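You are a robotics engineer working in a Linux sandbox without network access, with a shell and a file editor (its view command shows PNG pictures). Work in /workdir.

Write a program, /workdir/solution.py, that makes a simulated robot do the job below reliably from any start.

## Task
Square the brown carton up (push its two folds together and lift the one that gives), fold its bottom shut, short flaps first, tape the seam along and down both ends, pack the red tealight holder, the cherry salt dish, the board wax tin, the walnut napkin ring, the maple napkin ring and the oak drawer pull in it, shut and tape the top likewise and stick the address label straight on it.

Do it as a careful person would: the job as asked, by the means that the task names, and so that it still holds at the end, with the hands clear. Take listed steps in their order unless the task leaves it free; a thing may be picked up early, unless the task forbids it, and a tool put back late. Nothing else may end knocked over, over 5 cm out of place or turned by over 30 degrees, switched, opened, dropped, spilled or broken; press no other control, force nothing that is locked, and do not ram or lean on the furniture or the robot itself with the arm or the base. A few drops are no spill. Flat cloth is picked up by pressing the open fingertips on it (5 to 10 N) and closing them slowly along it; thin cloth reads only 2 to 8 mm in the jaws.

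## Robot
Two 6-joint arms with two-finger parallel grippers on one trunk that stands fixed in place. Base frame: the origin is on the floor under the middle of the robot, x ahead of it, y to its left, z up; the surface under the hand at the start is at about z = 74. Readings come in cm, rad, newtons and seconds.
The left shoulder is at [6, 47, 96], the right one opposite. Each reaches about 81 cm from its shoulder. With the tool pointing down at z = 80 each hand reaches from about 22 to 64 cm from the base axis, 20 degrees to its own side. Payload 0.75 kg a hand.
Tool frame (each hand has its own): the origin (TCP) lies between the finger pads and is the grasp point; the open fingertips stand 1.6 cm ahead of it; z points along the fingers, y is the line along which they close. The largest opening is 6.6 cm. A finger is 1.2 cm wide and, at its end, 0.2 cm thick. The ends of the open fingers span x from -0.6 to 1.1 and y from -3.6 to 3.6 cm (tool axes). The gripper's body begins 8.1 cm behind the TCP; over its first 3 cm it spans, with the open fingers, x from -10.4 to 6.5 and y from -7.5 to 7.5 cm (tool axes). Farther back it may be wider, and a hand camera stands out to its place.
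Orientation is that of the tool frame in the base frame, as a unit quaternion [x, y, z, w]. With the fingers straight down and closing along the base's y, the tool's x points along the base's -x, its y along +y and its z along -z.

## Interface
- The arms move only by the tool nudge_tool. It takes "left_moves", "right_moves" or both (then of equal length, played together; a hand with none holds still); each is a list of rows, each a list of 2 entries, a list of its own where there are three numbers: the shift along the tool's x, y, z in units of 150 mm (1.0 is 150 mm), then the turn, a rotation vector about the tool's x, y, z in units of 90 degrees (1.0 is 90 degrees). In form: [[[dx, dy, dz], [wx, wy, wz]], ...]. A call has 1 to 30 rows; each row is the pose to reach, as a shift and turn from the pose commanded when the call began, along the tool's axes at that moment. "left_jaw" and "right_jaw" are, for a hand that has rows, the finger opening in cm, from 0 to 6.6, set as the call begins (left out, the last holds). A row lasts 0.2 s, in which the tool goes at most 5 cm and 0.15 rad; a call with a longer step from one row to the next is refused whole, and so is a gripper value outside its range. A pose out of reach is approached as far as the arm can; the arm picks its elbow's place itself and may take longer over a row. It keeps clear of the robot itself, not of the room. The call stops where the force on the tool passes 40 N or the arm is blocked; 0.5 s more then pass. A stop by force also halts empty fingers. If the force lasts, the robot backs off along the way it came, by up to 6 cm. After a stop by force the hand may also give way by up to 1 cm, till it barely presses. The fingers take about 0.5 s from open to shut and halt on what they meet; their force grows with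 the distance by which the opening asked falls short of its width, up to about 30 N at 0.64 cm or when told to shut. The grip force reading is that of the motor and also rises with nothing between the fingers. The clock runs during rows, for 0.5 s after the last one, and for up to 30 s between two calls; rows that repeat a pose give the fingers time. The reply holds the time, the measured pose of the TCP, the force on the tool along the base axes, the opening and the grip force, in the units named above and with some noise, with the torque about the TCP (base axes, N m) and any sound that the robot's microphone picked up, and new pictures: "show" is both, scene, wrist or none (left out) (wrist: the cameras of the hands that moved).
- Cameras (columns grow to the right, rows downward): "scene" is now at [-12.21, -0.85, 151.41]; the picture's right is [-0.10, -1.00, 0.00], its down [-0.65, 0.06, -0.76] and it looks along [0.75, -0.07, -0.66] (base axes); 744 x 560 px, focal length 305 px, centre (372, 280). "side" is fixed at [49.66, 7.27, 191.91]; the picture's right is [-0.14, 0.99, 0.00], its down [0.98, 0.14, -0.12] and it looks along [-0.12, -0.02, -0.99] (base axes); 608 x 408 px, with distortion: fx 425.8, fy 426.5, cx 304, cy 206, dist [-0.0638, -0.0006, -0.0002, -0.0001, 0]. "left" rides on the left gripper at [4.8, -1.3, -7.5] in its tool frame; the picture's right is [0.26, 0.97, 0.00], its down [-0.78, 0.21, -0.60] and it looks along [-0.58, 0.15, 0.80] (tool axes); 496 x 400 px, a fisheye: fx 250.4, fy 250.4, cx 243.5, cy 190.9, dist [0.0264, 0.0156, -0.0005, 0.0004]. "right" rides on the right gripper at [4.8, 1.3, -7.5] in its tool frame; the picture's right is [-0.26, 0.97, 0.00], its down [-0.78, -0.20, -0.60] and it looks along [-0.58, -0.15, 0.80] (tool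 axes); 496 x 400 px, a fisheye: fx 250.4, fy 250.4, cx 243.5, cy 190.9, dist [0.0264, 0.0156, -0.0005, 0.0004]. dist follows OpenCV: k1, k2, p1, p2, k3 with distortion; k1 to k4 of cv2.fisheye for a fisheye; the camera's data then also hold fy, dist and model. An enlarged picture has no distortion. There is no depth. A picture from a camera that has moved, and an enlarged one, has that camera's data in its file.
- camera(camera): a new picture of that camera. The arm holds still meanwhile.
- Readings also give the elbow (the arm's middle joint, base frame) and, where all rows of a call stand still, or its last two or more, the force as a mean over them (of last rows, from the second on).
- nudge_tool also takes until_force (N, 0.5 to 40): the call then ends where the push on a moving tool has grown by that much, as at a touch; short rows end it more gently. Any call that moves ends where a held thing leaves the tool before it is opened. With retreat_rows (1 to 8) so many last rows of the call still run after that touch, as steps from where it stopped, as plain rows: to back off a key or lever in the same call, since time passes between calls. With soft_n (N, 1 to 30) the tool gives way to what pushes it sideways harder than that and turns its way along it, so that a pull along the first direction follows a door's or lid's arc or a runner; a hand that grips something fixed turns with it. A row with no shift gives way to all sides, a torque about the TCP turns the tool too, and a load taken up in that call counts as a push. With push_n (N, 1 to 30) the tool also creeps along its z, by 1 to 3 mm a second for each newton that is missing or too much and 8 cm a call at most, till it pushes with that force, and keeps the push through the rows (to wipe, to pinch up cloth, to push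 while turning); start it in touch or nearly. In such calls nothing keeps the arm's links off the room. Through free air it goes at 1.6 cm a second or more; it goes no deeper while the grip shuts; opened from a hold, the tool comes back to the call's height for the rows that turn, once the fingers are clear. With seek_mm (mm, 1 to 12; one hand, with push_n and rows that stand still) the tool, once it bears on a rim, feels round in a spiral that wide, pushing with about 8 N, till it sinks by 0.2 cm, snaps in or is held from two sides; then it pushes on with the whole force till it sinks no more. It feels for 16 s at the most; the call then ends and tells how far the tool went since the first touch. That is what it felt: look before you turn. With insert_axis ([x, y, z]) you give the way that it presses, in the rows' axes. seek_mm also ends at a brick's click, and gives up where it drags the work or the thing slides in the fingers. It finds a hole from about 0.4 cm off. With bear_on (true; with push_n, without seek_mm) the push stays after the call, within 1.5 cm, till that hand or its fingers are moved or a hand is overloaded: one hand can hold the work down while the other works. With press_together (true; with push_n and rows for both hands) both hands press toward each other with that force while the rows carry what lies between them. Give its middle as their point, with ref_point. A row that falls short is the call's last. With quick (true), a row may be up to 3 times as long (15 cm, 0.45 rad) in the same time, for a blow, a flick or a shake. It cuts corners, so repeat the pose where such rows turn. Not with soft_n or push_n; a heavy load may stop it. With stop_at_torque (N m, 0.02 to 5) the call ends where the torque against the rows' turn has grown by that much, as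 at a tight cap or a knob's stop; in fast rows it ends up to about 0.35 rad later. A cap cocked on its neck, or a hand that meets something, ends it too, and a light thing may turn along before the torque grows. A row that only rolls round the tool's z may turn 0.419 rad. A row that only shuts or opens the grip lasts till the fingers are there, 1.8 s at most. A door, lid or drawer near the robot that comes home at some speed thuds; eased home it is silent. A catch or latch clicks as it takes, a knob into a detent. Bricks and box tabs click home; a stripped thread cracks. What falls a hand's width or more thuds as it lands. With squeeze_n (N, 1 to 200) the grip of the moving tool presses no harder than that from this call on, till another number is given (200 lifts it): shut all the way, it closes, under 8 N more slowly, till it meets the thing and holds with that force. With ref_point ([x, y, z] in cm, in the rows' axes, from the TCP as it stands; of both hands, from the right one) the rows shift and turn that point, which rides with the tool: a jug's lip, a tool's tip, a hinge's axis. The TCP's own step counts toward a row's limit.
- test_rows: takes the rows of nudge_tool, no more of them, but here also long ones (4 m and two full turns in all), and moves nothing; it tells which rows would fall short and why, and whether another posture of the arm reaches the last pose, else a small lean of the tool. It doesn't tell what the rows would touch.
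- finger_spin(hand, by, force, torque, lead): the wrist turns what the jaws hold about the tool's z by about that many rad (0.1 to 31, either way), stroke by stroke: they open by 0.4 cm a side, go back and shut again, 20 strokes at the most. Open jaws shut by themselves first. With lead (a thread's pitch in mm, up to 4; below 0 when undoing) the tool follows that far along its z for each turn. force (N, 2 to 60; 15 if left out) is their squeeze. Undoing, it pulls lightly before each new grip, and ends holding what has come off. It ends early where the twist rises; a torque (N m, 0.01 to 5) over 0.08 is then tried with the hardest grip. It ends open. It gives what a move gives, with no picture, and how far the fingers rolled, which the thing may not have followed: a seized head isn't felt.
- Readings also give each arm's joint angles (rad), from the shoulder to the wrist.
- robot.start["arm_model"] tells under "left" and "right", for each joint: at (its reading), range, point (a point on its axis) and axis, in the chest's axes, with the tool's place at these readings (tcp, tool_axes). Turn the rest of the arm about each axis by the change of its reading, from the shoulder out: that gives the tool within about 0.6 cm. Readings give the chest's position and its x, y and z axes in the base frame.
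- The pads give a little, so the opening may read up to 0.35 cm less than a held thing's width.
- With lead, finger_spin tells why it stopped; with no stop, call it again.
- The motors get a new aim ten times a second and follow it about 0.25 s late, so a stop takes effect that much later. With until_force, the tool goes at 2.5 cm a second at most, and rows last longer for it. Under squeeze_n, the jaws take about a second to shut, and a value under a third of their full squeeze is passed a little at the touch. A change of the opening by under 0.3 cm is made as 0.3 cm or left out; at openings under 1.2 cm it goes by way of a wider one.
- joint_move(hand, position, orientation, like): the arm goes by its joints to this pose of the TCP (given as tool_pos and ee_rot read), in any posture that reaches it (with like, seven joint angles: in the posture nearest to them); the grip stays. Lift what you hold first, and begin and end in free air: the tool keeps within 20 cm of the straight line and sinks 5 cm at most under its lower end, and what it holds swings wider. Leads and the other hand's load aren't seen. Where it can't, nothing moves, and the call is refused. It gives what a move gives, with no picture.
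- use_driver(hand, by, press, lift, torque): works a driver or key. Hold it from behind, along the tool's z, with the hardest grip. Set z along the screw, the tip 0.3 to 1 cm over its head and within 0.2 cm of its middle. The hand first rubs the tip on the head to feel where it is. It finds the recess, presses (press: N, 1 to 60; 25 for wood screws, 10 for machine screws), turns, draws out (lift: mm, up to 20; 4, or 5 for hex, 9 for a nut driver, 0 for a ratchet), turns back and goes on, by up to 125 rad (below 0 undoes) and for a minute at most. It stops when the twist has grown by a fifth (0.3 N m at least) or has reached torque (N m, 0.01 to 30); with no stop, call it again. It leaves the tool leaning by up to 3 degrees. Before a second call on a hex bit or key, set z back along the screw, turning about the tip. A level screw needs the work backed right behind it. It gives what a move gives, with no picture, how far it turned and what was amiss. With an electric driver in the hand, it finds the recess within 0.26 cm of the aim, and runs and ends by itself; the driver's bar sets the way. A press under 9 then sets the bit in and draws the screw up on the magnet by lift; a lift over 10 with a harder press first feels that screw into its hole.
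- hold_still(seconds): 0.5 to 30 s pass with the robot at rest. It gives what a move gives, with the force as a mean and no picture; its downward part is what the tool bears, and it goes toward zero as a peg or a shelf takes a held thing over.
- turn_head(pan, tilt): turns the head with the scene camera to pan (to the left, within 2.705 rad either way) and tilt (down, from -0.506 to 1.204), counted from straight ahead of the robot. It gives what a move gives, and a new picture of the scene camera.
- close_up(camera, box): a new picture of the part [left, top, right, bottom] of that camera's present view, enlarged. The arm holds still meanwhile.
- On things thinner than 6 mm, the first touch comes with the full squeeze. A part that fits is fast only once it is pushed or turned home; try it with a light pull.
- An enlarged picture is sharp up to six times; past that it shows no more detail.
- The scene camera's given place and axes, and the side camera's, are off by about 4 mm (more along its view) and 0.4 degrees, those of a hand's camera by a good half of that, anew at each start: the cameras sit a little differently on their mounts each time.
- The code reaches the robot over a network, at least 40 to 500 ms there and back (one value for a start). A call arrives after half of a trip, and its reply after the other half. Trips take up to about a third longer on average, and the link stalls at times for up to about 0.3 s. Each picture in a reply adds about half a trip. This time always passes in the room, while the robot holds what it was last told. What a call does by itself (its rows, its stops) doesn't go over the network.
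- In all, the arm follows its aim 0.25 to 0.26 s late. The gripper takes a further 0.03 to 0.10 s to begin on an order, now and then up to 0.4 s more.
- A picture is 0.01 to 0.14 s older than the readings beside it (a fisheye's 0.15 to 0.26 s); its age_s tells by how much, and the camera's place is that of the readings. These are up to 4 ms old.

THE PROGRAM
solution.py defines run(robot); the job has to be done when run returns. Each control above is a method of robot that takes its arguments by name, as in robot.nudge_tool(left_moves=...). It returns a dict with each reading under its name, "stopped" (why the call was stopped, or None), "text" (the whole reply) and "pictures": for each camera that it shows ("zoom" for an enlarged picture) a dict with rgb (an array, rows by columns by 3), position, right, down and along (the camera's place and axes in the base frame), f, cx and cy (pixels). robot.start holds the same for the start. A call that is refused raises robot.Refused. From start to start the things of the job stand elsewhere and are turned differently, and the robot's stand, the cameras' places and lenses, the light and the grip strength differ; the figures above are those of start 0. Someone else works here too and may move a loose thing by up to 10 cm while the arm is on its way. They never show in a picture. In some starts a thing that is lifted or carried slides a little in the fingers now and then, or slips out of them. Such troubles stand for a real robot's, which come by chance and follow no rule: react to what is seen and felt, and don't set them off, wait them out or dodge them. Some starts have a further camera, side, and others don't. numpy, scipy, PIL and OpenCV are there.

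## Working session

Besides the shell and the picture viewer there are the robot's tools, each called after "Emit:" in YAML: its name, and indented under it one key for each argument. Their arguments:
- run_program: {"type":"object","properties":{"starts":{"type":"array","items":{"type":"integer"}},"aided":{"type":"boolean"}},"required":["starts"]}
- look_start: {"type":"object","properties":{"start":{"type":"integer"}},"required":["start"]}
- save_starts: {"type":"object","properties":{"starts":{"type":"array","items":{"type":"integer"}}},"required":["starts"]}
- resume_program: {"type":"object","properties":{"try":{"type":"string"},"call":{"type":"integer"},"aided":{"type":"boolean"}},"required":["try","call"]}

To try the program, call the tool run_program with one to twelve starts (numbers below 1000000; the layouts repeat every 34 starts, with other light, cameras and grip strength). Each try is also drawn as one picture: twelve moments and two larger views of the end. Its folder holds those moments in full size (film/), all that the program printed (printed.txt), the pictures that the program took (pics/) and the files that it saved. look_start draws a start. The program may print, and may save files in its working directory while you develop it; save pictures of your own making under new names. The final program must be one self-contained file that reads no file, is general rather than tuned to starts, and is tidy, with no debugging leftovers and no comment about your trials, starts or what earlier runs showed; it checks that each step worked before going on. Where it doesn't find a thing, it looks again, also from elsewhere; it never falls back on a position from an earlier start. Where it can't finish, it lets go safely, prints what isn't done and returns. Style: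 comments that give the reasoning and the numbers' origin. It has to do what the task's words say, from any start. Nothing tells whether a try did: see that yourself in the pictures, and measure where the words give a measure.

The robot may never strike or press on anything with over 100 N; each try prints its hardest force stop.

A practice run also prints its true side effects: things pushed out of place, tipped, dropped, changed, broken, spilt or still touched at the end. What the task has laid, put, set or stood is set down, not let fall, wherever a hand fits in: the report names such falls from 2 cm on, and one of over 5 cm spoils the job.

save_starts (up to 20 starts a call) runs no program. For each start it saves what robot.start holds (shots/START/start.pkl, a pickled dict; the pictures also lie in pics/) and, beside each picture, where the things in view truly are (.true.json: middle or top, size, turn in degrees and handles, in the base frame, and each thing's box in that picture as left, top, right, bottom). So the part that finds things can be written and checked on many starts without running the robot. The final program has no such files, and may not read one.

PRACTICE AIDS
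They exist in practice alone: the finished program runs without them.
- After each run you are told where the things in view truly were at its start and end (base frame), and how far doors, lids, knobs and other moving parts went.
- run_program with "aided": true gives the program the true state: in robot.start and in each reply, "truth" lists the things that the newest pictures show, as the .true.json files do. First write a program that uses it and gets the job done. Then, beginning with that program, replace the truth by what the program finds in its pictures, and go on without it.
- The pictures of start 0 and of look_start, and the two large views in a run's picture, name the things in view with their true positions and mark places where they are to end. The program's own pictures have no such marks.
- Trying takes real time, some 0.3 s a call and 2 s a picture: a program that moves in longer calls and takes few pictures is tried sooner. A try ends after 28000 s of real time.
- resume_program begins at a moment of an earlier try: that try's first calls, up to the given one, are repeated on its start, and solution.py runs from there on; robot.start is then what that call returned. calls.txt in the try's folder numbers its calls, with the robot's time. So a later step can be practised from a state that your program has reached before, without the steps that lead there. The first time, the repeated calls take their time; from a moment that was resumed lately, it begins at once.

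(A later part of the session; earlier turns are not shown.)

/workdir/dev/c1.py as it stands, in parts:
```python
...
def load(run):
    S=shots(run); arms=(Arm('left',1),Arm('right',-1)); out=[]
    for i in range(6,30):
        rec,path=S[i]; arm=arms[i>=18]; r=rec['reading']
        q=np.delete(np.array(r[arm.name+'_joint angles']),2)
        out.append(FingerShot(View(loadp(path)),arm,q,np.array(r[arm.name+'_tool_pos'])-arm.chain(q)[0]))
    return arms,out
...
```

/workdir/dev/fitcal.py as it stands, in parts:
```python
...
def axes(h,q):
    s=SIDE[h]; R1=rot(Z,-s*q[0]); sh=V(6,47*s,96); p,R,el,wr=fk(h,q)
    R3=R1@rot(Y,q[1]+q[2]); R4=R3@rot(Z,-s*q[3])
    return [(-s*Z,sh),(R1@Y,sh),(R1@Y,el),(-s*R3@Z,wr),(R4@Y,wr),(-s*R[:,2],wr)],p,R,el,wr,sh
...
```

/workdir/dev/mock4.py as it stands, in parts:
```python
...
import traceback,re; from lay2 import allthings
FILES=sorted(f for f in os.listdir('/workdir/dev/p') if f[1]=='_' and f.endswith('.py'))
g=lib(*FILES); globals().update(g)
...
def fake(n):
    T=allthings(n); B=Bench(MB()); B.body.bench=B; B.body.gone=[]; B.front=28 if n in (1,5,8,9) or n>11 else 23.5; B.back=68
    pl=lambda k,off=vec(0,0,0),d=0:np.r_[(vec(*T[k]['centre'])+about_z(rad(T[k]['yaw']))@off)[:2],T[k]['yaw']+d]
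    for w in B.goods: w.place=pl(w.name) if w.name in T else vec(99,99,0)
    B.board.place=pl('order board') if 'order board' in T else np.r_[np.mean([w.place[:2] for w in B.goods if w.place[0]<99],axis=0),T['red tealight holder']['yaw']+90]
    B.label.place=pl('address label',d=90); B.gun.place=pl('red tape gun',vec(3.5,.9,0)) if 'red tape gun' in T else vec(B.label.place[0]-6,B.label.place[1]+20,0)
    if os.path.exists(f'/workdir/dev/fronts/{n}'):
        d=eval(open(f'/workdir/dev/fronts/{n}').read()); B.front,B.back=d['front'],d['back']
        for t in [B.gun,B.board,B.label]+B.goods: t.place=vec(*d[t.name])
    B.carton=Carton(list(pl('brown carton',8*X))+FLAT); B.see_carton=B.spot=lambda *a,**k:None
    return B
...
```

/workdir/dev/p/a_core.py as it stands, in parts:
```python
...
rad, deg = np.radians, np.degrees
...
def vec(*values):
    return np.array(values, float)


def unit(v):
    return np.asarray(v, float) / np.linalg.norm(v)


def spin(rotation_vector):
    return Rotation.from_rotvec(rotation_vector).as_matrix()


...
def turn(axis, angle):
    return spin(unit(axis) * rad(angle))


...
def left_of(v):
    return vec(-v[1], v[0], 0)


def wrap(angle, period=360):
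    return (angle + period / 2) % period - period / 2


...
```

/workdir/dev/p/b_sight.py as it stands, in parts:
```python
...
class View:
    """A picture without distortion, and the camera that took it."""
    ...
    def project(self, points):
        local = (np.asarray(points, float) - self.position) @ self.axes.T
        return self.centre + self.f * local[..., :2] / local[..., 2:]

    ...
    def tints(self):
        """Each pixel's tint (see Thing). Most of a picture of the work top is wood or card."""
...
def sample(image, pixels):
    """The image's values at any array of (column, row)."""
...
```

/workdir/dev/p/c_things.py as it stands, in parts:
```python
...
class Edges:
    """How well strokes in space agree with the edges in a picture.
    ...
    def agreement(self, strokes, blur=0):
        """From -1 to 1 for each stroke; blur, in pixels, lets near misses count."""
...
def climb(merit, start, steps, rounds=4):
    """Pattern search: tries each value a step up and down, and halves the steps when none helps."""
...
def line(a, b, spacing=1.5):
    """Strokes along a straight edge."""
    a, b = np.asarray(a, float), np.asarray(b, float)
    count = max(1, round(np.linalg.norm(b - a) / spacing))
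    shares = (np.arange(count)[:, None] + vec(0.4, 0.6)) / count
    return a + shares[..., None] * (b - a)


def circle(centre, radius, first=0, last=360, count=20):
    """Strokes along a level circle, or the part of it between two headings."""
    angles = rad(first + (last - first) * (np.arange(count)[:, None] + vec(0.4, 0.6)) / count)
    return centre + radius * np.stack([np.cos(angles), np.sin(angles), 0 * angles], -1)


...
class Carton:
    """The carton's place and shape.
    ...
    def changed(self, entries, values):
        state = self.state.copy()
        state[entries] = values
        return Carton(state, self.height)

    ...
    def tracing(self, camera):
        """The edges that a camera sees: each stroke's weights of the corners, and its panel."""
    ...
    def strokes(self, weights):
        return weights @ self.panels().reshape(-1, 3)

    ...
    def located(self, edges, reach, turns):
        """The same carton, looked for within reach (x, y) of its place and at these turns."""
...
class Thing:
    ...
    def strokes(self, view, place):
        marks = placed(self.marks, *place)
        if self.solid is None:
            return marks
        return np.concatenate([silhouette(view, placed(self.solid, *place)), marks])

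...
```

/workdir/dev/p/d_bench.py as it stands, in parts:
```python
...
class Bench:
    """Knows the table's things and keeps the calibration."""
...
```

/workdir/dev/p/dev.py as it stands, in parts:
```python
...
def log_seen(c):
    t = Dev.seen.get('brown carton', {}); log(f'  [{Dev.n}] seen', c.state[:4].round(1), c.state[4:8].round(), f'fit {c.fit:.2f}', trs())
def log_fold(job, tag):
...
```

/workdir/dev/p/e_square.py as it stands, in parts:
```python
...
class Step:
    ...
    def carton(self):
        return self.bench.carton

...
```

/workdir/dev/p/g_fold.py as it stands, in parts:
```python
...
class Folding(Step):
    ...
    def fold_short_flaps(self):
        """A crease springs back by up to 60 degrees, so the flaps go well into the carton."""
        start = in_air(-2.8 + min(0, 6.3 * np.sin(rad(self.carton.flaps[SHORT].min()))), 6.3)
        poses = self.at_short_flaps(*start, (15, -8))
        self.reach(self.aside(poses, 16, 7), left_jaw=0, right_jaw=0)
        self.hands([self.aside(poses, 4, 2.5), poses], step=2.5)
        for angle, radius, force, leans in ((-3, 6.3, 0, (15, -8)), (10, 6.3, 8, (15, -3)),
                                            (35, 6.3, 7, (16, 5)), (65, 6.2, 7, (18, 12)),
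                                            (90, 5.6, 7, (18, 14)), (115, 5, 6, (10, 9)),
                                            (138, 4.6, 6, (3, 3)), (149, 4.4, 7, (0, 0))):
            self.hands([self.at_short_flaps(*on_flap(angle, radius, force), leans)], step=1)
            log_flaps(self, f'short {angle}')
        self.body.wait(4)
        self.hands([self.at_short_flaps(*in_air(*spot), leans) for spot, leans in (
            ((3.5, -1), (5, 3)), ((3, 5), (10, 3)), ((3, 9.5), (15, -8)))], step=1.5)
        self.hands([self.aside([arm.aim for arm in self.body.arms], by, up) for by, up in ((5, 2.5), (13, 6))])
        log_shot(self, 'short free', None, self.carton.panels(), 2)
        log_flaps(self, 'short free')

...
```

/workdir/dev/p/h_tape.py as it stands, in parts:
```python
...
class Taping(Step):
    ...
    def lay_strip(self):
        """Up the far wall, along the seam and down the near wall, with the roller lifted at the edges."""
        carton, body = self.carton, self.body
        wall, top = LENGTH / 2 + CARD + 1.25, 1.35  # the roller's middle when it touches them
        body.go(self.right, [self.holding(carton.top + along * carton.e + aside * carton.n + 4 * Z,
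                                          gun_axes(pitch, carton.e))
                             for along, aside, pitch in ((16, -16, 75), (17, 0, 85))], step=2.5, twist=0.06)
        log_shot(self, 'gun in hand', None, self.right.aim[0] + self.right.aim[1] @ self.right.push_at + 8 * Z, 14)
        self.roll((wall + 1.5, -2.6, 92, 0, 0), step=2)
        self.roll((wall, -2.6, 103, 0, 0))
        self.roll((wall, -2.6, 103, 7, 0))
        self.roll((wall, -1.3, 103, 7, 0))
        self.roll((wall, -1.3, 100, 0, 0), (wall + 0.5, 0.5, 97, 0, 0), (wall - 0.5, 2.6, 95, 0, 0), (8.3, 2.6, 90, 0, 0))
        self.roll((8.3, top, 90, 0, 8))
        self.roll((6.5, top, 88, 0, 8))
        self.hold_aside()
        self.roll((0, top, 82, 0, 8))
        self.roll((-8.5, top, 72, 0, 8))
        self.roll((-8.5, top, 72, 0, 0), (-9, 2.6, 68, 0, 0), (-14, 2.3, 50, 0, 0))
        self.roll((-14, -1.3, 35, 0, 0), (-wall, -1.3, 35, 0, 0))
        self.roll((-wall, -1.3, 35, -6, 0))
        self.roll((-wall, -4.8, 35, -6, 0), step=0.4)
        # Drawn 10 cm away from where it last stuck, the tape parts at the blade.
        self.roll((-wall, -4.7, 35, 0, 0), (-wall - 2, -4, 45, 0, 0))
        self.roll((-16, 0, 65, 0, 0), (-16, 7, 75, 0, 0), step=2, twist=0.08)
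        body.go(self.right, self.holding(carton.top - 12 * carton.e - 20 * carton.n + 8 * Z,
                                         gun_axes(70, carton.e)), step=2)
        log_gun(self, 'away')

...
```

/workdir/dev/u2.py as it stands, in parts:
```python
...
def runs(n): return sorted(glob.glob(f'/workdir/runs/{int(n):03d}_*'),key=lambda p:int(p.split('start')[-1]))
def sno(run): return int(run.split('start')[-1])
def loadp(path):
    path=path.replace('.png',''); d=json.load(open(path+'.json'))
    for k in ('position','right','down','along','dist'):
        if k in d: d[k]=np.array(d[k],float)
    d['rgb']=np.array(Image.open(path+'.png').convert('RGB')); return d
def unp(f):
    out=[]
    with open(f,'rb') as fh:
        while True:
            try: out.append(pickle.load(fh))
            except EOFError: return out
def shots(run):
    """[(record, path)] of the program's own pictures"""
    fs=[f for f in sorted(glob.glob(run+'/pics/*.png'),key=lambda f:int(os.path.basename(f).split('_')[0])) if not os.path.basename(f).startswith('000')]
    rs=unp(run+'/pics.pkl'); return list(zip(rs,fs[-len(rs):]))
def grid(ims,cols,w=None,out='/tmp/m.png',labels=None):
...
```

View /tmp/m.png

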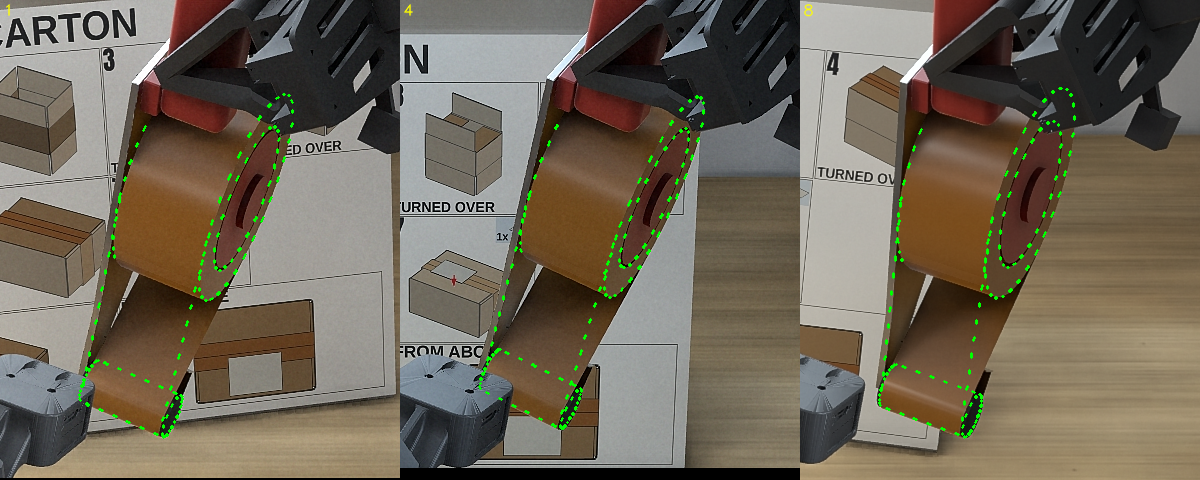

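```bash
cd /workdir/dev; cat > /tmp/t13.py <<'EOF'
import sys; sys.path.insert(0,'/workdir/dev')
from mock4 import *
T=Taping
def own(web):
    return np.concatenate([circle(5.3*Z,5.4,-140,140,24),circle(5.3*Z,3.75,count=24),circle(.5*Z,5.4,-130,-50,8),circle(vec(10.6,-6,5.4),1.22,count=12),line(vec(*web[0],5.3),vec(*web[1],5.3),1)[3:],line((4,-6.2,0),(10.3,-6.6,0),1),line((11.6,-6.7,.5),(11.6,-6.7,5.3),1)])
ims=[];L=[]
for web in (((4.11,3.5),(11.53,-5.21)),((4.8,2.5),(9.5,-6.6))):
  O=own(web); print(web)
  for r in runs(78):
    for v in unp(r+'/views.pkl'):
        if v['tag']!='gun in hand': continue
        view=View(v); E=Edges(view); p,R=v['poses'][1]; A0=R@T.HELD.T; c=Carton(*v['carton'])
        def pose(x): return p+A0@vec(x[3],0,0),A0@spin(rad(x[:3]))
        def marks(P,A): return P+(O-T.GRIP)@A.T
        def merit(x,b): return E.agreement(marks(*pose(x)),b).mean()-0.02*x[3]**2
        x=max(([0,l,t,0] for l in range(-12,13,2) for t in (-4,-2,0,2,4)),key=lambda x:merit(np.array(x,float),4))
        for b,s in ((4,1),(1,.3)): x,top=climb(lambda x:merit(x,b),x,s*vec(2,1,1,.3),3)
        P,A=pose(x); roller=P+A@(T.ROLLER-T.GRIP); rigid=p+A0@(T.ROLLER-T.GRIP)
        g_=v['truth']['red tape gun']; C=vec(*g_['centre']); u=unit(C-vec(*g_['handles'][0])); w=unit(np.cross(u,R[:,1])); a=turn(w,10.25)@u; tr=C+14*a+5.1*np.cross(w,a)
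        print(sno(r),v['step'][-1],x.round(1),f'{top:.2f}',(c.axes@(roller-tr)).round(1),end=' | ')
        if sno(r) in (1,8) and v['step']=='tape1':
            im=v['rgb'].copy()
            for a,b in view.project(marks(P,A)): cv2.line(im,tuple(a.astype(int)),tuple(b.astype(int)),(0,255,0),1)
            q=view.project(roller).astype(int); ims.append(cv2.resize(im[max(0,q[1]-250):q[1]+60,max(0,q[0]-80):q[0]+160],None,fx=1.35,fy=1.35)); L.append(f"{sno(r)}")
  print()
grid(ims,4,None,labels=L)
for r in runs(78):
    for v in unp(r+'/views.pkl'):
        if v['tag']!='held': continue
        c=Carton(*v['carton']).changed([3,4,5,6,7],90); E=Edges(View(v)); c2=c.located(E,(2,2),(-8,-4,0,4,8)); t=v['truth']['brown carton']; a=rad(t['yaw']); u=vec(np.cos(a),np.sin(a),0); m=vec(*t['centre'])+8.17*left_of(u)*(1 if t['centre'][2]>83 else -1); y=wrap(t['yaw'],180)
        print(sno(r),v['step'],'old',(c.axes@(c.centre-m))[:2].round(1),round(c.yaw-y,1),'new',(c.axes@(c2.centre-m))[:2].round(1),round(c2.yaw-y,1),f'{c2.fit:.2f}')
EOF
python3 /tmp/t13.py
```

```text
((4.11, 3.5), (11.53, -5.21))
1 1 [-1.   6.   1.4  0.3] 0.61 [ 0.1  0.1 -0.6] | 1 2 [-0.3  5.8  1.   0. ] 0.53 [-0.1  0.1 -0.5] | 2 1 [-0.5  0.4  0.3 -0.1] 0.66 [ 0.  -0.5 -0.3] | 2 2 [-0.4  0.7  1.8  0.2] 0.56 [ 0.3 -0.2 -0.5] | 4 1 [-0.2  9.6  1.6  0.4] 0.63 [ 0.3 -0.1 -0.6] | 7 1 [-0.5  4.   0.9  0.1] 0.63 [ 0.2  0.4 -0.4] | 8 1 [-0.2  1.1  1.2  0.2] 0.64 [ 0.9 -0.3 -0.6] | 9 1 [0.3 2.8 0.6 0.3] 0.59 [ 0.3 -0.1 -0.4] | 10 1 [-0.4  4.   2.   0.7] 0.63 [ 1.  -0.4 -0.7] | 10 2 [-0.2  3.8  2.3  0.6] 0.55 [ 1.1 -0.3 -0.9] | 11 1 [-0.5  4.5  1.1  0.3] 0.58 [ 0.  -0.  -0.6] | 11 2 [-0.9  4.4  0.9  0.1] 0.58 [-0.1 -0.  -0.5] | 
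((4.8, 2.5), (9.5, -6.6))
1 1 [-1.   6.1  1.3  0.3] 0.65 [ 0.1  0.2 -0.6] | 1 2 [-0.1  6.   1.4  0.1] 0.57 [ 0.   0.1 -0.7] | 2 1 [-0.4  0.3  0.1 -0.1] 0.72 [-0.1 -0.6 -0.2] | 2 2 [0.1 0.6 1.8 0.2] 0.61 [ 0.3 -0.2 -0.5] | 4 1 [-0.4  9.1  0.6  0.2] 0.68 [-0.  -0.3 -0.4] | 7 1 [-0.4  4.   0.9  0.1] 0.69 [ 0.2  0.5 -0.4] | 8 1 [-0.4  0.8  0.4  0. ] 0.71 [ 0.6 -0.4 -0.4] | 9 1 [0.3 2.8 0.6 0.3] 0.65 [ 0.3 -0.1 -0.3] | 10 1 [-0.2  4.   2.1  0.7] 0.68 [ 1.  -0.3 -0.8] | 10 2 [-0.5  3.4  1.1  0.3] 0.61 [ 0.7 -0.5 -0.6] | 11 1 [-0.4  4.5  1.   0.3] 0.64 [-0.  -0.  -0.5] | 11 2 [-0.8  4.2  0.4  0. ] 0.62 [-0.2 -0.  -0.3] | 
1 shut1 old [-0.3  0. ] -1.8 new [-0.5  0. ] -0.1 0.57
1 shut2 old [-0.1 -0.4] 1.1 new [-0.4 -0. ] 0.2 0.50
2 shut1 old [ 0.5 -0.1] 1.2 new [ 0.1 -0.1] -0.5 0.52
2 shut2 old [ 0.1 -0.4] 2.1 new [ 0.  -0.1] -0.9 0.53
3 shut1 old [ 0.4 -0. ] -2.0 new [-0.1  0.2] 0.3 0.56
4 shut1 old [-0.  -0.2] -2.9 new [-0.5 -0.1] 0.2 0.49
7 shut1 old [0.1 0.5] -2.2 new [-0.2  0.5] -0.4 0.59
8 shut1 old [ 0.4 -0.1] -2.0 new [ 0.2 -0.2] -0.2 0.55
9 shut1 old [ 0.3 -0.1] -2.2 new [-0.1  0. ] 0.7 0.53
10 shut1 old [ 0.3 -0.3] -3.9 new [-0.  -0.2] -0.8 0.53
10 shut2 old [ 0.7 -1.1] 7.3 new [ 0.2 -0.2] -0.5 0.51
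11 shut1 old [-0.2  0.2] 1.1 new [-0.3  0.3] -0.1 0.56
11 shut2 old [ 0.6 -0.8] 6.9 new [-0.4  0.2] -0.3 0.47
12 shut1 old [-0.2 -0.4] -1.9 new [-0.5 -0.2] -0.2 0.54
```

View /tmp/m.png

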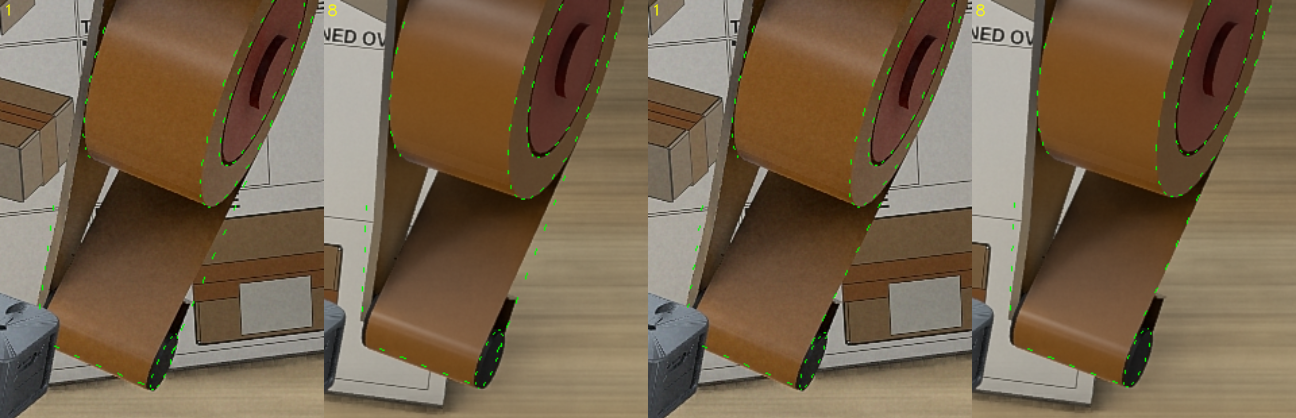

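```bash
cd /workdir/dev
cat > /tmp/t14.py <<'EOF'
import sys; sys.path.insert(0,'/workdir/dev')
from mock4 import *
def flap_angle(c,E,k):
    out=[]
    for a in range(-20,125,4):
        t=c.changed(4+k,a); w,pan=t.tracing(E.view.position); out.append((E.agreement(t.strokes(w[pan==4+k]),1).sum()/(np.sum(pan==4+k)+6),a))
    return max(out),max(o for o in out if o[1]<60)
for r in runs(78):
    for v in unp(r+'/views.pkl'):
        if v['tag']!='short free': continue
        E=Edges(View(v)); c=Carton(*v['carton']).changed([5,7],88); c=c.located(E,(1.5,1.5),(-4,0,4))
        print(sno(r),v['step'][-1],f'{c.fit:.2f}',*[f'{a}:{s:.2f}' for k in (1,3) for s,a in flap_angle(c,E,k)],end=' | ')
print()
def redness(view,P,n):
    band=lambda lo,hi:sample(view.tints()[...,:2],view.project(P[:,None]+np.linspace(lo,hi,7)[:,None]*n)).mean(axis=1)
    m,a,b=band(-1.5,1.5),band(3.3,4.5),band(-4.5,-3.3)
    return np.minimum(m-a,m-b)[:,0],np.maximum(m-a,m-b)[:,1]
for r in runs(78):
    V=unp(r+'/views.pkl'); S=shots(r)
    for v in V:
        if v['tag']=='far leg':
            B=pickle.load(open(r+f"/ck_{v['step']}.pkl",'rb'))[0]; c=Carton(B.carton.state,B.carton.height)
            f=[f for rec,f in S if rec['n']>v['n']][0]; sv=View(loadp(f),(B.errors*Bench.ERRORS)[22:])
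            down=vec(1.3,3.2,5)[:,None]*Z; F=lambda a:' '.join(f'{100*x:.0f}' for x in a[0])
            print(sno(r),v['step'][-1],F(redness(View(v),c.top+11.35*c.e-down,c.n)),'|',F(redness(sv,c.top+np.linspace(10.4,-10.4,12)[:,None]*c.e,c.n)),'|',F(redness(sv,c.top-11.35*c.e-down,c.n)))
EOF
python3 /tmp/t14.py
```

```text
1 1 0.61 88:0.45 40:0.24 88:0.52 24:0.46 | 1 2 0.62 84:0.48 36:0.25 80:0.67 36:0.45 | 2 1 0.47 96:0.37 40:0.18 96:0.53 20:0.34 | 2 2 0.57 84:0.44 40:0.27 80:0.59 36:0.40 | 3 1 0.56 88:0.39 0:0.21 84:0.56 28:0.49 | 4 1 0.63 84:0.36 4:0.17 88:0.60 24:0.48 | 4 2 0.58 80:0.52 36:0.26 80:0.60 40:0.38 | 7 1 0.60 88:0.45 8:0.17 88:0.66 24:0.48 | 7 2 0.62 84:0.47 36:0.22 80:0.68 36:0.46 | 8 1 0.53 96:0.47 40:0.30 96:0.55 20:0.43 | 9 1 0.62 88:0.44 40:0.27 88:0.58 24:0.41 | 9 2 0.62 80:0.52 32:0.21 80:0.64 36:0.42 | 10 1 0.49 88:0.36 40:0.15 88:0.47 28:0.41 | 10 2 0.58 84:0.52 32:0.23 80:0.59 36:0.39 | 11 1 0.49 96:0.47 40:0.26 96:0.51 20:0.35 | 11 2 0.62 84:0.49 40:0.29 80:0.62 36:0.41 | 12 1 0.50 96:0.42 40:0.25 96:0.60 52:0.34 | 
1 1 19 20 -0 | 7 7 7 6 7 7 8 8 8 8 9 10 | 18 17 18
1 2 20 -1 18 | 8 7 8 7 8 8 8 9 9 9 10 11 | 17 16 16
2 1 20 20 -0 | 5 5 5 6 6 7 7 7 8 8 9 9 | 14 -0 -1
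2 2 18 18 -1 | 6 6 6 6 7 7 7 8 9 0 0 0 | -1 -1 -1
4 1 20 19 -0 | 5 5 5 5 6 7 -0 -1 -1 -1 -1 0 | -0 -1 0
7 1 20 20 -0 | 5 5 5 6 6 6 6 7 7 7 8 9 | 16 16 16
8 1 20 20 -0 | 6 6 7 7 7 8 8 8 8 9 10 11 | 18 17 18
9 1 20 19 -1 | 7 7 7 7 7 8 7 8 8 9 9 11 | 19 18 18
10 1 20 20 0 | 5 6 6 6 7 7 8 8 9 9 10 11 | 16 16 17
10 2 18 17 18 | 6 6 7 7 -0 -0 -0 -0 0 -0 0 0 | -1 -1 -2
11 1 20 21 -0 | 5 5 5 6 6 6 7 7 8 8 8 10 | 14 13 13
11 2 20 18 18 | 6 6 6 7 7 -1 0 0 -0 -0 -0 -1 | -1 -1 -1
```

```bash
cd /workdir/dev/p; wc -l *.py; cat a_core.py
```

```text
   395 a_core.py
   165 b_sight.py
   356 c_things.py
   222 d_bench.py
   150 dev.py
   251 e_square.py
   133 f_turn.py
   106 g_fold.py
   141 h_tape.py
    85 i_pack.py
    77 j_label.py
     8 k_job.py
    25 x1.py
     1 x2.py
    29 x3.py
    52 x4.py
  2196 total
"""Makes up a folding carton with two arms: square, shut, tape, pack, shut, tape, label.

Lengths are in cm, forces in N, and angles in degrees unless a name says otherwise. A pose is
(position, rotation matrix) of a TCP in the base frame. A third entry, where there is one, is the
force that the work is expected to put on the tool there.
"""
import itertools

import cv2
import numpy as np
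from scipy import ndimage
from scipy.optimize import least_squares
from scipy.spatial.transform import Rotation

X, Y, Z = np.eye(3)
NONE = np.zeros(3)
rad, deg = np.radians, np.degrees
TABLE = 74.0  # height of the work top, from the task's words; the fingertips check it by touch
DECK_FRONT, DECK_TOP = 18.0, 83.0  # the robot's own deck, on which the arms stand


class Trouble(Exception):
    """A step did not come out as it should."""


class Halted(Trouble):
    """The robot cut a move short, or would have had to."""


# ---------------------------------------------------------------------------------------------
# Geometry
# ---------------------------------------------------------------------------------------------

def vec(*values):
    return np.array(values, float)


def unit(v):
    return np.asarray(v, float) / np.linalg.norm(v)


def spin(rotation_vector):
    return Rotation.from_rotvec(rotation_vector).as_matrix()


def spin_of(R):
    return Rotation.from_matrix(R).as_rotvec()


def turn(axis, angle):
    return spin(unit(axis) * rad(angle))


def heading(angle):
    """The level unit vector at this angle from the base's x."""
    return vec(np.cos(rad(angle)), np.sin(rad(angle)), 0)


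def azimuth(v):
    return float(deg(np.arctan2(v[1], v[0])))


def left_of(v):
    return vec(-v[1], v[0], 0)


def wrap(angle, period=360):
    return (angle + period / 2) % period - period / 2


def frame_zx(z, x):
    """Tool axes with the fingers along z and the tool's x as near to x as may be."""
    z = unit(z)
    x = unit(x - z * (x @ z))
    return np.column_stack([x, np.cross(z, x), z])


def frame_zy(z, y):
    return frame_zx(z, np.cross(y, z))


def leaning(*leans):
    """Direction of fingers that point down while the wrist leans by (way, angle) pairs."""
    return -unit(Z + sum(np.tan(rad(angle)) * way for way, angle in leans))


DOWN = frame_zy(-Z, Y)
TIP = vec(0, 0, 1.6)  # the fingertips in the tool frame


def tip_at(point, R, force=NONE):
    """The pose that puts the fingertips at a point."""
    return point - R @ TIP, R, force


# ---------------------------------------------------------------------------------------------
# The arms
# ---------------------------------------------------------------------------------------------

def about_y(a):
    return np.array([[np.cos(a), 0, np.sin(a)], [0, 1, 0], [-np.sin(a), 0, np.cos(a)]])


def about_z(a):
    return np.array([[np.cos(a), -np.sin(a), 0], [np.sin(a), np.cos(a), 0], [0, 0, 1]])


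class Arm:
    """Kinematics of one arm, how it gives under load, and what it was last told.

    Joint angles are in rad, without the third entry of the readings, which never moves. "Read"
    poses are those of the robot's interface, "true" ones have the calibration applied.
    """

    # Links and joint ranges as in robot.start["arm_model"]; the upper arm is cranked by BEND.
    UPPER, FORE, HAND, BEND = 30.59, 30.0, 20.0, 0.1974
    REACH = 60.0  # from the shoulder to the wrist, with the elbow still bent by 16 degrees
    LOW = vec(-3.054, -1.815, 0.035, -3.054, -1.8326, -3.054)
    HIGH = vec(3.054, 1.2217, 3.107, 3.054, 2.199, 3.054)
    # The servos of this arm type: give per N m, dead band of their friction and standing bias.
    # Friction grows by 0.55 of the give that the weight causes. The last joint's give includes
    # that of the fingers.
    GIVE = rad([0.5, 0.14, 0.14, 1.0, 0.4, 4.0])
    DEAD = rad([0.1, 0.23, 0.2, 0.18, 0.22, 0.17])
    BIAS = rad([0, 0.2, -0.14, 0, 0, -0.1])
    NATURAL = vec(0.8, 0.5, 1.0, 0, 1.5, 0)  # elbow up, wrist bent down
    FLIPPED = vec(0.5, 0, 2.4, 0, -1.0, 1.5)  # wrist bent up, for a level hand near its shoulder

    def __init__(self, name, side):
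        self.name, self.side = name, side
        self.shoulder = vec(6, 47 * side, 96)
        self.calibrate(np.zeros(11))
        self.load = []        # (force, point in the tool frame) of what the hand carries
        self.push_at = TIP    # where the expected force of a pose acts
        self.aim = None       # true pose aimed at, with its expected force
        self.sent = None      # read pose last commanded: the rows of the next call start from it
        self.q = None         # joint angles of the aim
        self.slack = np.zeros(6)  # -1..1: on which side of its dead band each joint stands

    def calibrate(self, errors):
        """Takes six joint zero errors, the base's shift and the base's tilt about x and y."""
        self.errors = errors
        self.zero, self.shift = errors[:6], errors[6:9]
        self.tilt = spin(vec(errors[9], errors[10], 0))

    def chain(self, q):
        """Read TCP, tool axes, elbow, wrist and the joints' axes at these angles."""
        waist = about_z(-self.side * q[0])
        elbow = self.shoulder + waist @ about_y(q[1] + self.BEND)[:, 2] * self.UPPER
        fore = waist @ about_y(q[1] + q[2])
        wrist = elbow + fore[:, 2] * self.FORE
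        rolled = fore @ about_z(-self.side * q[3])
        R = rolled @ about_y(q[4]) @ about_z(-self.side * q[5])
        axes = [-self.side * Z, waist[:, 1], waist[:, 1], -self.side * fore[:, 2], rolled[:, 1],
                -self.side * R[:, 2]]
        return wrist + R[:, 2] * self.HAND, R, elbow, wrist, axes

    def true_pose(self, q):
        p, R = self.chain(q + self.zero)[:2]
        return self.shoulder + self.shift + self.tilt @ (p - self.shoulder), self.tilt @ R

    def postures(self, p, R):
        """The joint angles within range that give a true pose: the wrist flipped or not."""
        R = self.tilt.T @ R
        w = self.tilt.T @ (p - self.shift - self.shoulder) - R[:, 2] * self.HAND
        cosine = (w @ w - self.UPPER ** 2 - self.FORE ** 2) / (2 * self.UPPER * self.FORE)
        if abs(cosine) > 1:
            return []
        bend = np.arccos(cosine)
        lean = np.arctan2(np.hypot(w[0], w[1]), w[2]) - np.arctan2(
            self.FORE * np.sin(bend), self.UPPER + self.FORE * cosine)
        waist = np.arctan2(w[1], w[0])
        M = (about_z(waist) @ about_y(lean + bend)).T @ R
        found = []
        for s in (1, -1):
            q = vec(-self.side * waist, lean - self.BEND, bend + self.BEND,
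                    -self.side * np.arctan2(s * M[1, 2], s * M[0, 2]),
                    s * np.arccos(np.clip(M[2, 2], -1, 1)),
                    -self.side * np.arctan2(s * M[2, 1], -s * M[2, 0]))
            q = wrap(q - self.zero, 2 * np.pi)
            if np.all(q >= self.LOW) and np.all(q <= self.HIGH):
                found.append(q)
        return found

    def posture(self, p, R, like=None):
        like = self.q if like is None else like
        found = self.postures(p, R)
        if not found:
            raise Halted(f"the {self.name} hand can't reach {np.round(p)}")
        return min(found, key=lambda q: np.abs(q - like).sum())

    def within_reach(self, pose):
        """The pose, leant toward the shoulder about its point of work if the wrist is too far out."""
        p, R = pose[:2]
        pivot = p + R @ self.push_at
        wrist, shoulder = p - R[:, 2] * self.HAND - pivot, self.shoulder + self.shift - pivot
        a, b = np.linalg.norm(wrist), np.linalg.norm(shoulder)
        angles = np.arccos(np.clip([wrist @ shoulder / (a * b),
                                    (a * a + b * b - self.REACH ** 2) / (2 * a * b)], -1, 1))
        if angles[0] <= angles[1]:
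            return pose
        lean = turn(np.cross(wrist, shoulder), min(deg(angles[0] - angles[1]), 20))
        return (pivot + lean @ (p - pivot), lean @ R) + tuple(pose[2:])

    def ease(self, p, R):
        """Degrees from the nearest joint stop, or from a straight elbow or wrist, in a pose."""
        return max((deg(min(*(q - self.LOW), *(self.HIGH - q), q[2] - self.BEND, q[4] - 0.1))
                    for q in self.postures(p, R)), default=-90)

    def torques(self, q, force=NONE):
        """Joint torques in N m: from the weights (link masses in kg), and from a force."""
        p, R, elbow, wrist, axes = self.chain(q)
        hubs = [self.shoulder, self.shoulder, elbow, wrist, wrist, wrist]
        links = [(0.8, 0.3 * self.shoulder + 0.7 * elbow, 1), (0.75, (elbow + wrist) / 2, 2),
                 (0.12, wrist + 3 * R[:, 2], 4), (0.75, wrist + R @ vec(-1, 0, 10), 5)]
        weights = [(-9.81 * mass * Z, at, last) for mass, at, last in links]
        weights += [(weight, p + R @ at, 5) for weight, at in self.load]

        def total(forces):
            F, at, last = (np.array(column) for column in zip(*forces))
            moments = np.cross(at[None] - np.array(hubs)[:, None], F[None])
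            borne = last[None] >= np.arange(6)[:, None]
            return np.einsum('jki,ji,jk->j', moments, np.array(axes), borne) / 100

        return total(weights), total([(force, p + R @ self.push_at, 5)])

    def command_for(self, q, force=NONE):
        """The angles to ask for, so that the soft joints come to rest at q."""
        weight, push = self.torques(q, force)
        friction = self.DEAD + 0.55 * np.abs(weight) * self.GIVE
        return q - (weight + push) * self.GIVE - self.BIAS + self.slack * friction


class Body:
    """The robot, moved in true coordinates and with the give of its joints allowed for."""

    ROW_SHIFT, ROW_TURN, ROWS = 4.9, 0.148, 30  # just inside the limits of nudge_tool

    def __init__(self, robot):
        self.robot = robot
        self.reading = self.start = robot.start
        self.left, self.right = Arm('left', 1), Arm('right', -1)
        self.arms = (self.left, self.right)
        self.heard = []
        for arm in self.arms:
            arm.q = self.angles(arm)
            arm.aim = self.pose(arm) + (NONE,)
            arm.sent = arm.chain(arm.q)[:2]

    def call(self, control, **arguments):
        try:
            reply = getattr(self.robot, control)(**arguments)
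        except self.robot.Refused as refusal:
            raise Halted(f'{control} was refused: {refusal}') from refusal
        if 'left_tool_pos' in reply:
            self.reading = reply
        for line in reply['text'].splitlines():
            if line.startswith('heard'):
                self.heard += [word.strip() for word in line[6:].split(',')]
        return reply

    def angles(self, arm):
        return np.delete(np.array(self.reading[arm.name + '_joint angles'], float), 2)

    def joints(self, arm):
        """The angles, and what the finer reading of the position adds to them."""
        q = self.angles(arm)
        return q, np.array(self.reading[arm.name + '_tool_pos']) - arm.chain(q)[0]

    def pose(self, arm):
        """True pose now."""
        q, fine = self.joints(arm)
        p, R = arm.true_pose(q)
        return p + fine, R

    def tip(self, arm):
        p, R = self.pose(arm)
        return p + R @ TIP

    def lag(self, arm):
        """How far the hand stands from its aim: what it touches shows in this."""
        return self.pose(arm)[0] - arm.aim[0]

    def opening(self, arm):
        return self.reading[arm.name + '_gripper_width']

    def wait(self, seconds):
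        self.call('hold_still', seconds=seconds)

    def swing(self, arm, pose, like=None):
        """A move by the joints. Its goal is absolute, so it also resets the bookkeeping."""
        now, pose = self.angles(arm), arm.within_reach(pose)
        q = arm.posture(*pose[:2], like=now if like is None else like)
        arm.slack = 0.7 * np.clip((q - now) / rad(2), -1, 1)
        asked = arm.command_for(q)
        p, R = arm.chain(asked)[:2]
        reply = self.call('joint_move', hand=arm.name, position=p.tolist(),
                          orientation=Rotation.from_matrix(R).as_quat().tolist(),
                          like=np.insert(asked, 2, 0).tolist())
        arm.q, arm.aim, arm.sent = q, (pose[0], pose[1], NONE), (p, R)
        if reply['stopped']:
            self.halt(reply['stopped'])

    def arc(self, arm, pose, start=None):
        """Poses on the way to one, evenly spaced in the joints: no wrist flip can lie between."""
        start = arm.q if start is None else start
        found = arm.postures(*arm.within_reach(pose)[:2])
        if not found:
            raise Halted(f"the {arm.name} hand can't reach {np.round(pose[0])}")
        q = min(found, key=lambda a: np.abs(a - start).sum() + 9 * (a[4] * start[4] < 0))
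        count = int(np.abs(q - start).max() / 0.11) + 1
        return [arm.true_pose(start + (q - start) * i / count) for i in range(1, count + 1)]

    def move(self, left=None, right=None, step=4.0, twist=0.12, hold=0, **options):
        """Takes one hand or both through poses, at most step cm and twist rad to a row."""
        ways = {arm: [way] if isinstance(way, tuple) else list(way)
                for arm, way in zip(self.arms, (left, right)) if way is not None}
        rows = self.plan(ways, step, twist)
        rows += rows[-1:] * hold
        for first in range(0, len(rows), self.ROWS):
            batch = rows[first:first + self.ROWS]
            for arm in ways:
                p0, R0 = arm.sent
                options[arm.name + '_moves'] = [
                    [(R0.T @ (p - p0) / 15).tolist(), (spin_of(R0.T @ R) / (np.pi / 2)).tolist()]
                    for p, R in (row[arm][0] for row in batch)]
            reply = self.call('nudge_tool', **options)
            for arm in ways:
                arm.sent, arm.aim, arm.q, arm.slack = batch[-1][arm]
            if reply['stopped']:
                self.halt(reply['stopped'])
            if 'out of reach' in reply['text']:
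                self.halt('a hand fell short of its way')

    def plan(self, ways, step, twist):
        """Rows as {arm: (read pose to ask for, aim, its angles, slack)}."""
        def between(a, b, share):
            pose = (a[0] + (b[0] - a[0]) * share, a[1] @ spin(spin_of(a[1].T @ b[1]) * share))
            return pose + tuple(f + (g - f) * share for f, g in zip(a[2:], b[2:]))

        def parts(pairs, shift, angle):
            need = [1e-6]
            for a, b in pairs:
                need += [np.linalg.norm(b[0] - a[0]) / shift,
                         np.linalg.norm(spin_of(a[1].T @ b[1])) / angle]
                # The softest way to push gives 1 cm for about 4 N.
                need += [np.linalg.norm(g - f) / 4 / shift for f, g in zip(a[2:], b[2:])]
            return int(np.ceil(max(need) - 1e-7))

        last = {arm: (arm.sent, arm.aim, arm.q, arm.slack) for arm in ways}
        before = {arm: arm.slack for arm in ways}
        rows = []
        try:
            for index in range(max(map(len, ways.values()))):
                legs = {}
                for arm, way in ways.items():
                    goal = way[min(index, len(way) - 1)]
                    legs[arm] = (last[arm][1], (tuple(goal) + (NONE,))[:3])
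                count = parts(legs.values(), step, twist)
                for i in range(1, count + 1):
                    new = {}
                    for arm, (a, b) in legs.items():
                        aim, was = arm.within_reach(between(a, b, i / count)), last[arm][2]
                        q = arm.posture(*aim[:2], like=was)
                        if np.abs(q - was).max() > 0.9:
                            raise Halted(f'the {arm.name} wrist would flip near {np.round(aim[0])}')
                        # A joint crosses its dead band once it has turned back by about 0.1 deg.
                        arm.slack = np.clip(arm.slack + (q - was) / rad(0.08), -1, 1)
                        new[arm] = (arm.chain(arm.command_for(q, aim[2]))[:2], aim, q, arm.slack)
                    fine = parts([(last[arm][0], new[arm][0]) for arm in ways],
                                 self.ROW_SHIFT, self.ROW_TURN)
                    rows += [{arm: (between(last[arm][0], new[arm][0], j / fine),) + new[arm][1:]
                              for arm in ways} for j in range(1, fine + 1)]
                    last = new
        finally:
            for arm in ways:
                arm.slack = before[arm]
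        return rows

    def shift(self, arm, by, **options):
        self.move(**{arm.name: (arm.aim[0] + by, arm.aim[1])}, **options)

    def go(self, arm, way, **options):
        self.move(**{arm.name: way}, **options)

    def jaws(self, arm, width, rows=4, **options):
        self.move(**{arm.name: arm.aim, arm.name + '_jaw': width}, hold=rows - 1, **options)

    def halt(self, reason):
        """After a stop the robot's aims are no longer ours: start afresh from where it stands."""
        for arm in self.arms:
            arm.q = self.angles(arm)
            arm.aim = self.pose(arm) + (NONE,)
            arm.sent = arm.chain(arm.q)[:2]
        raise Halted(reason)
```

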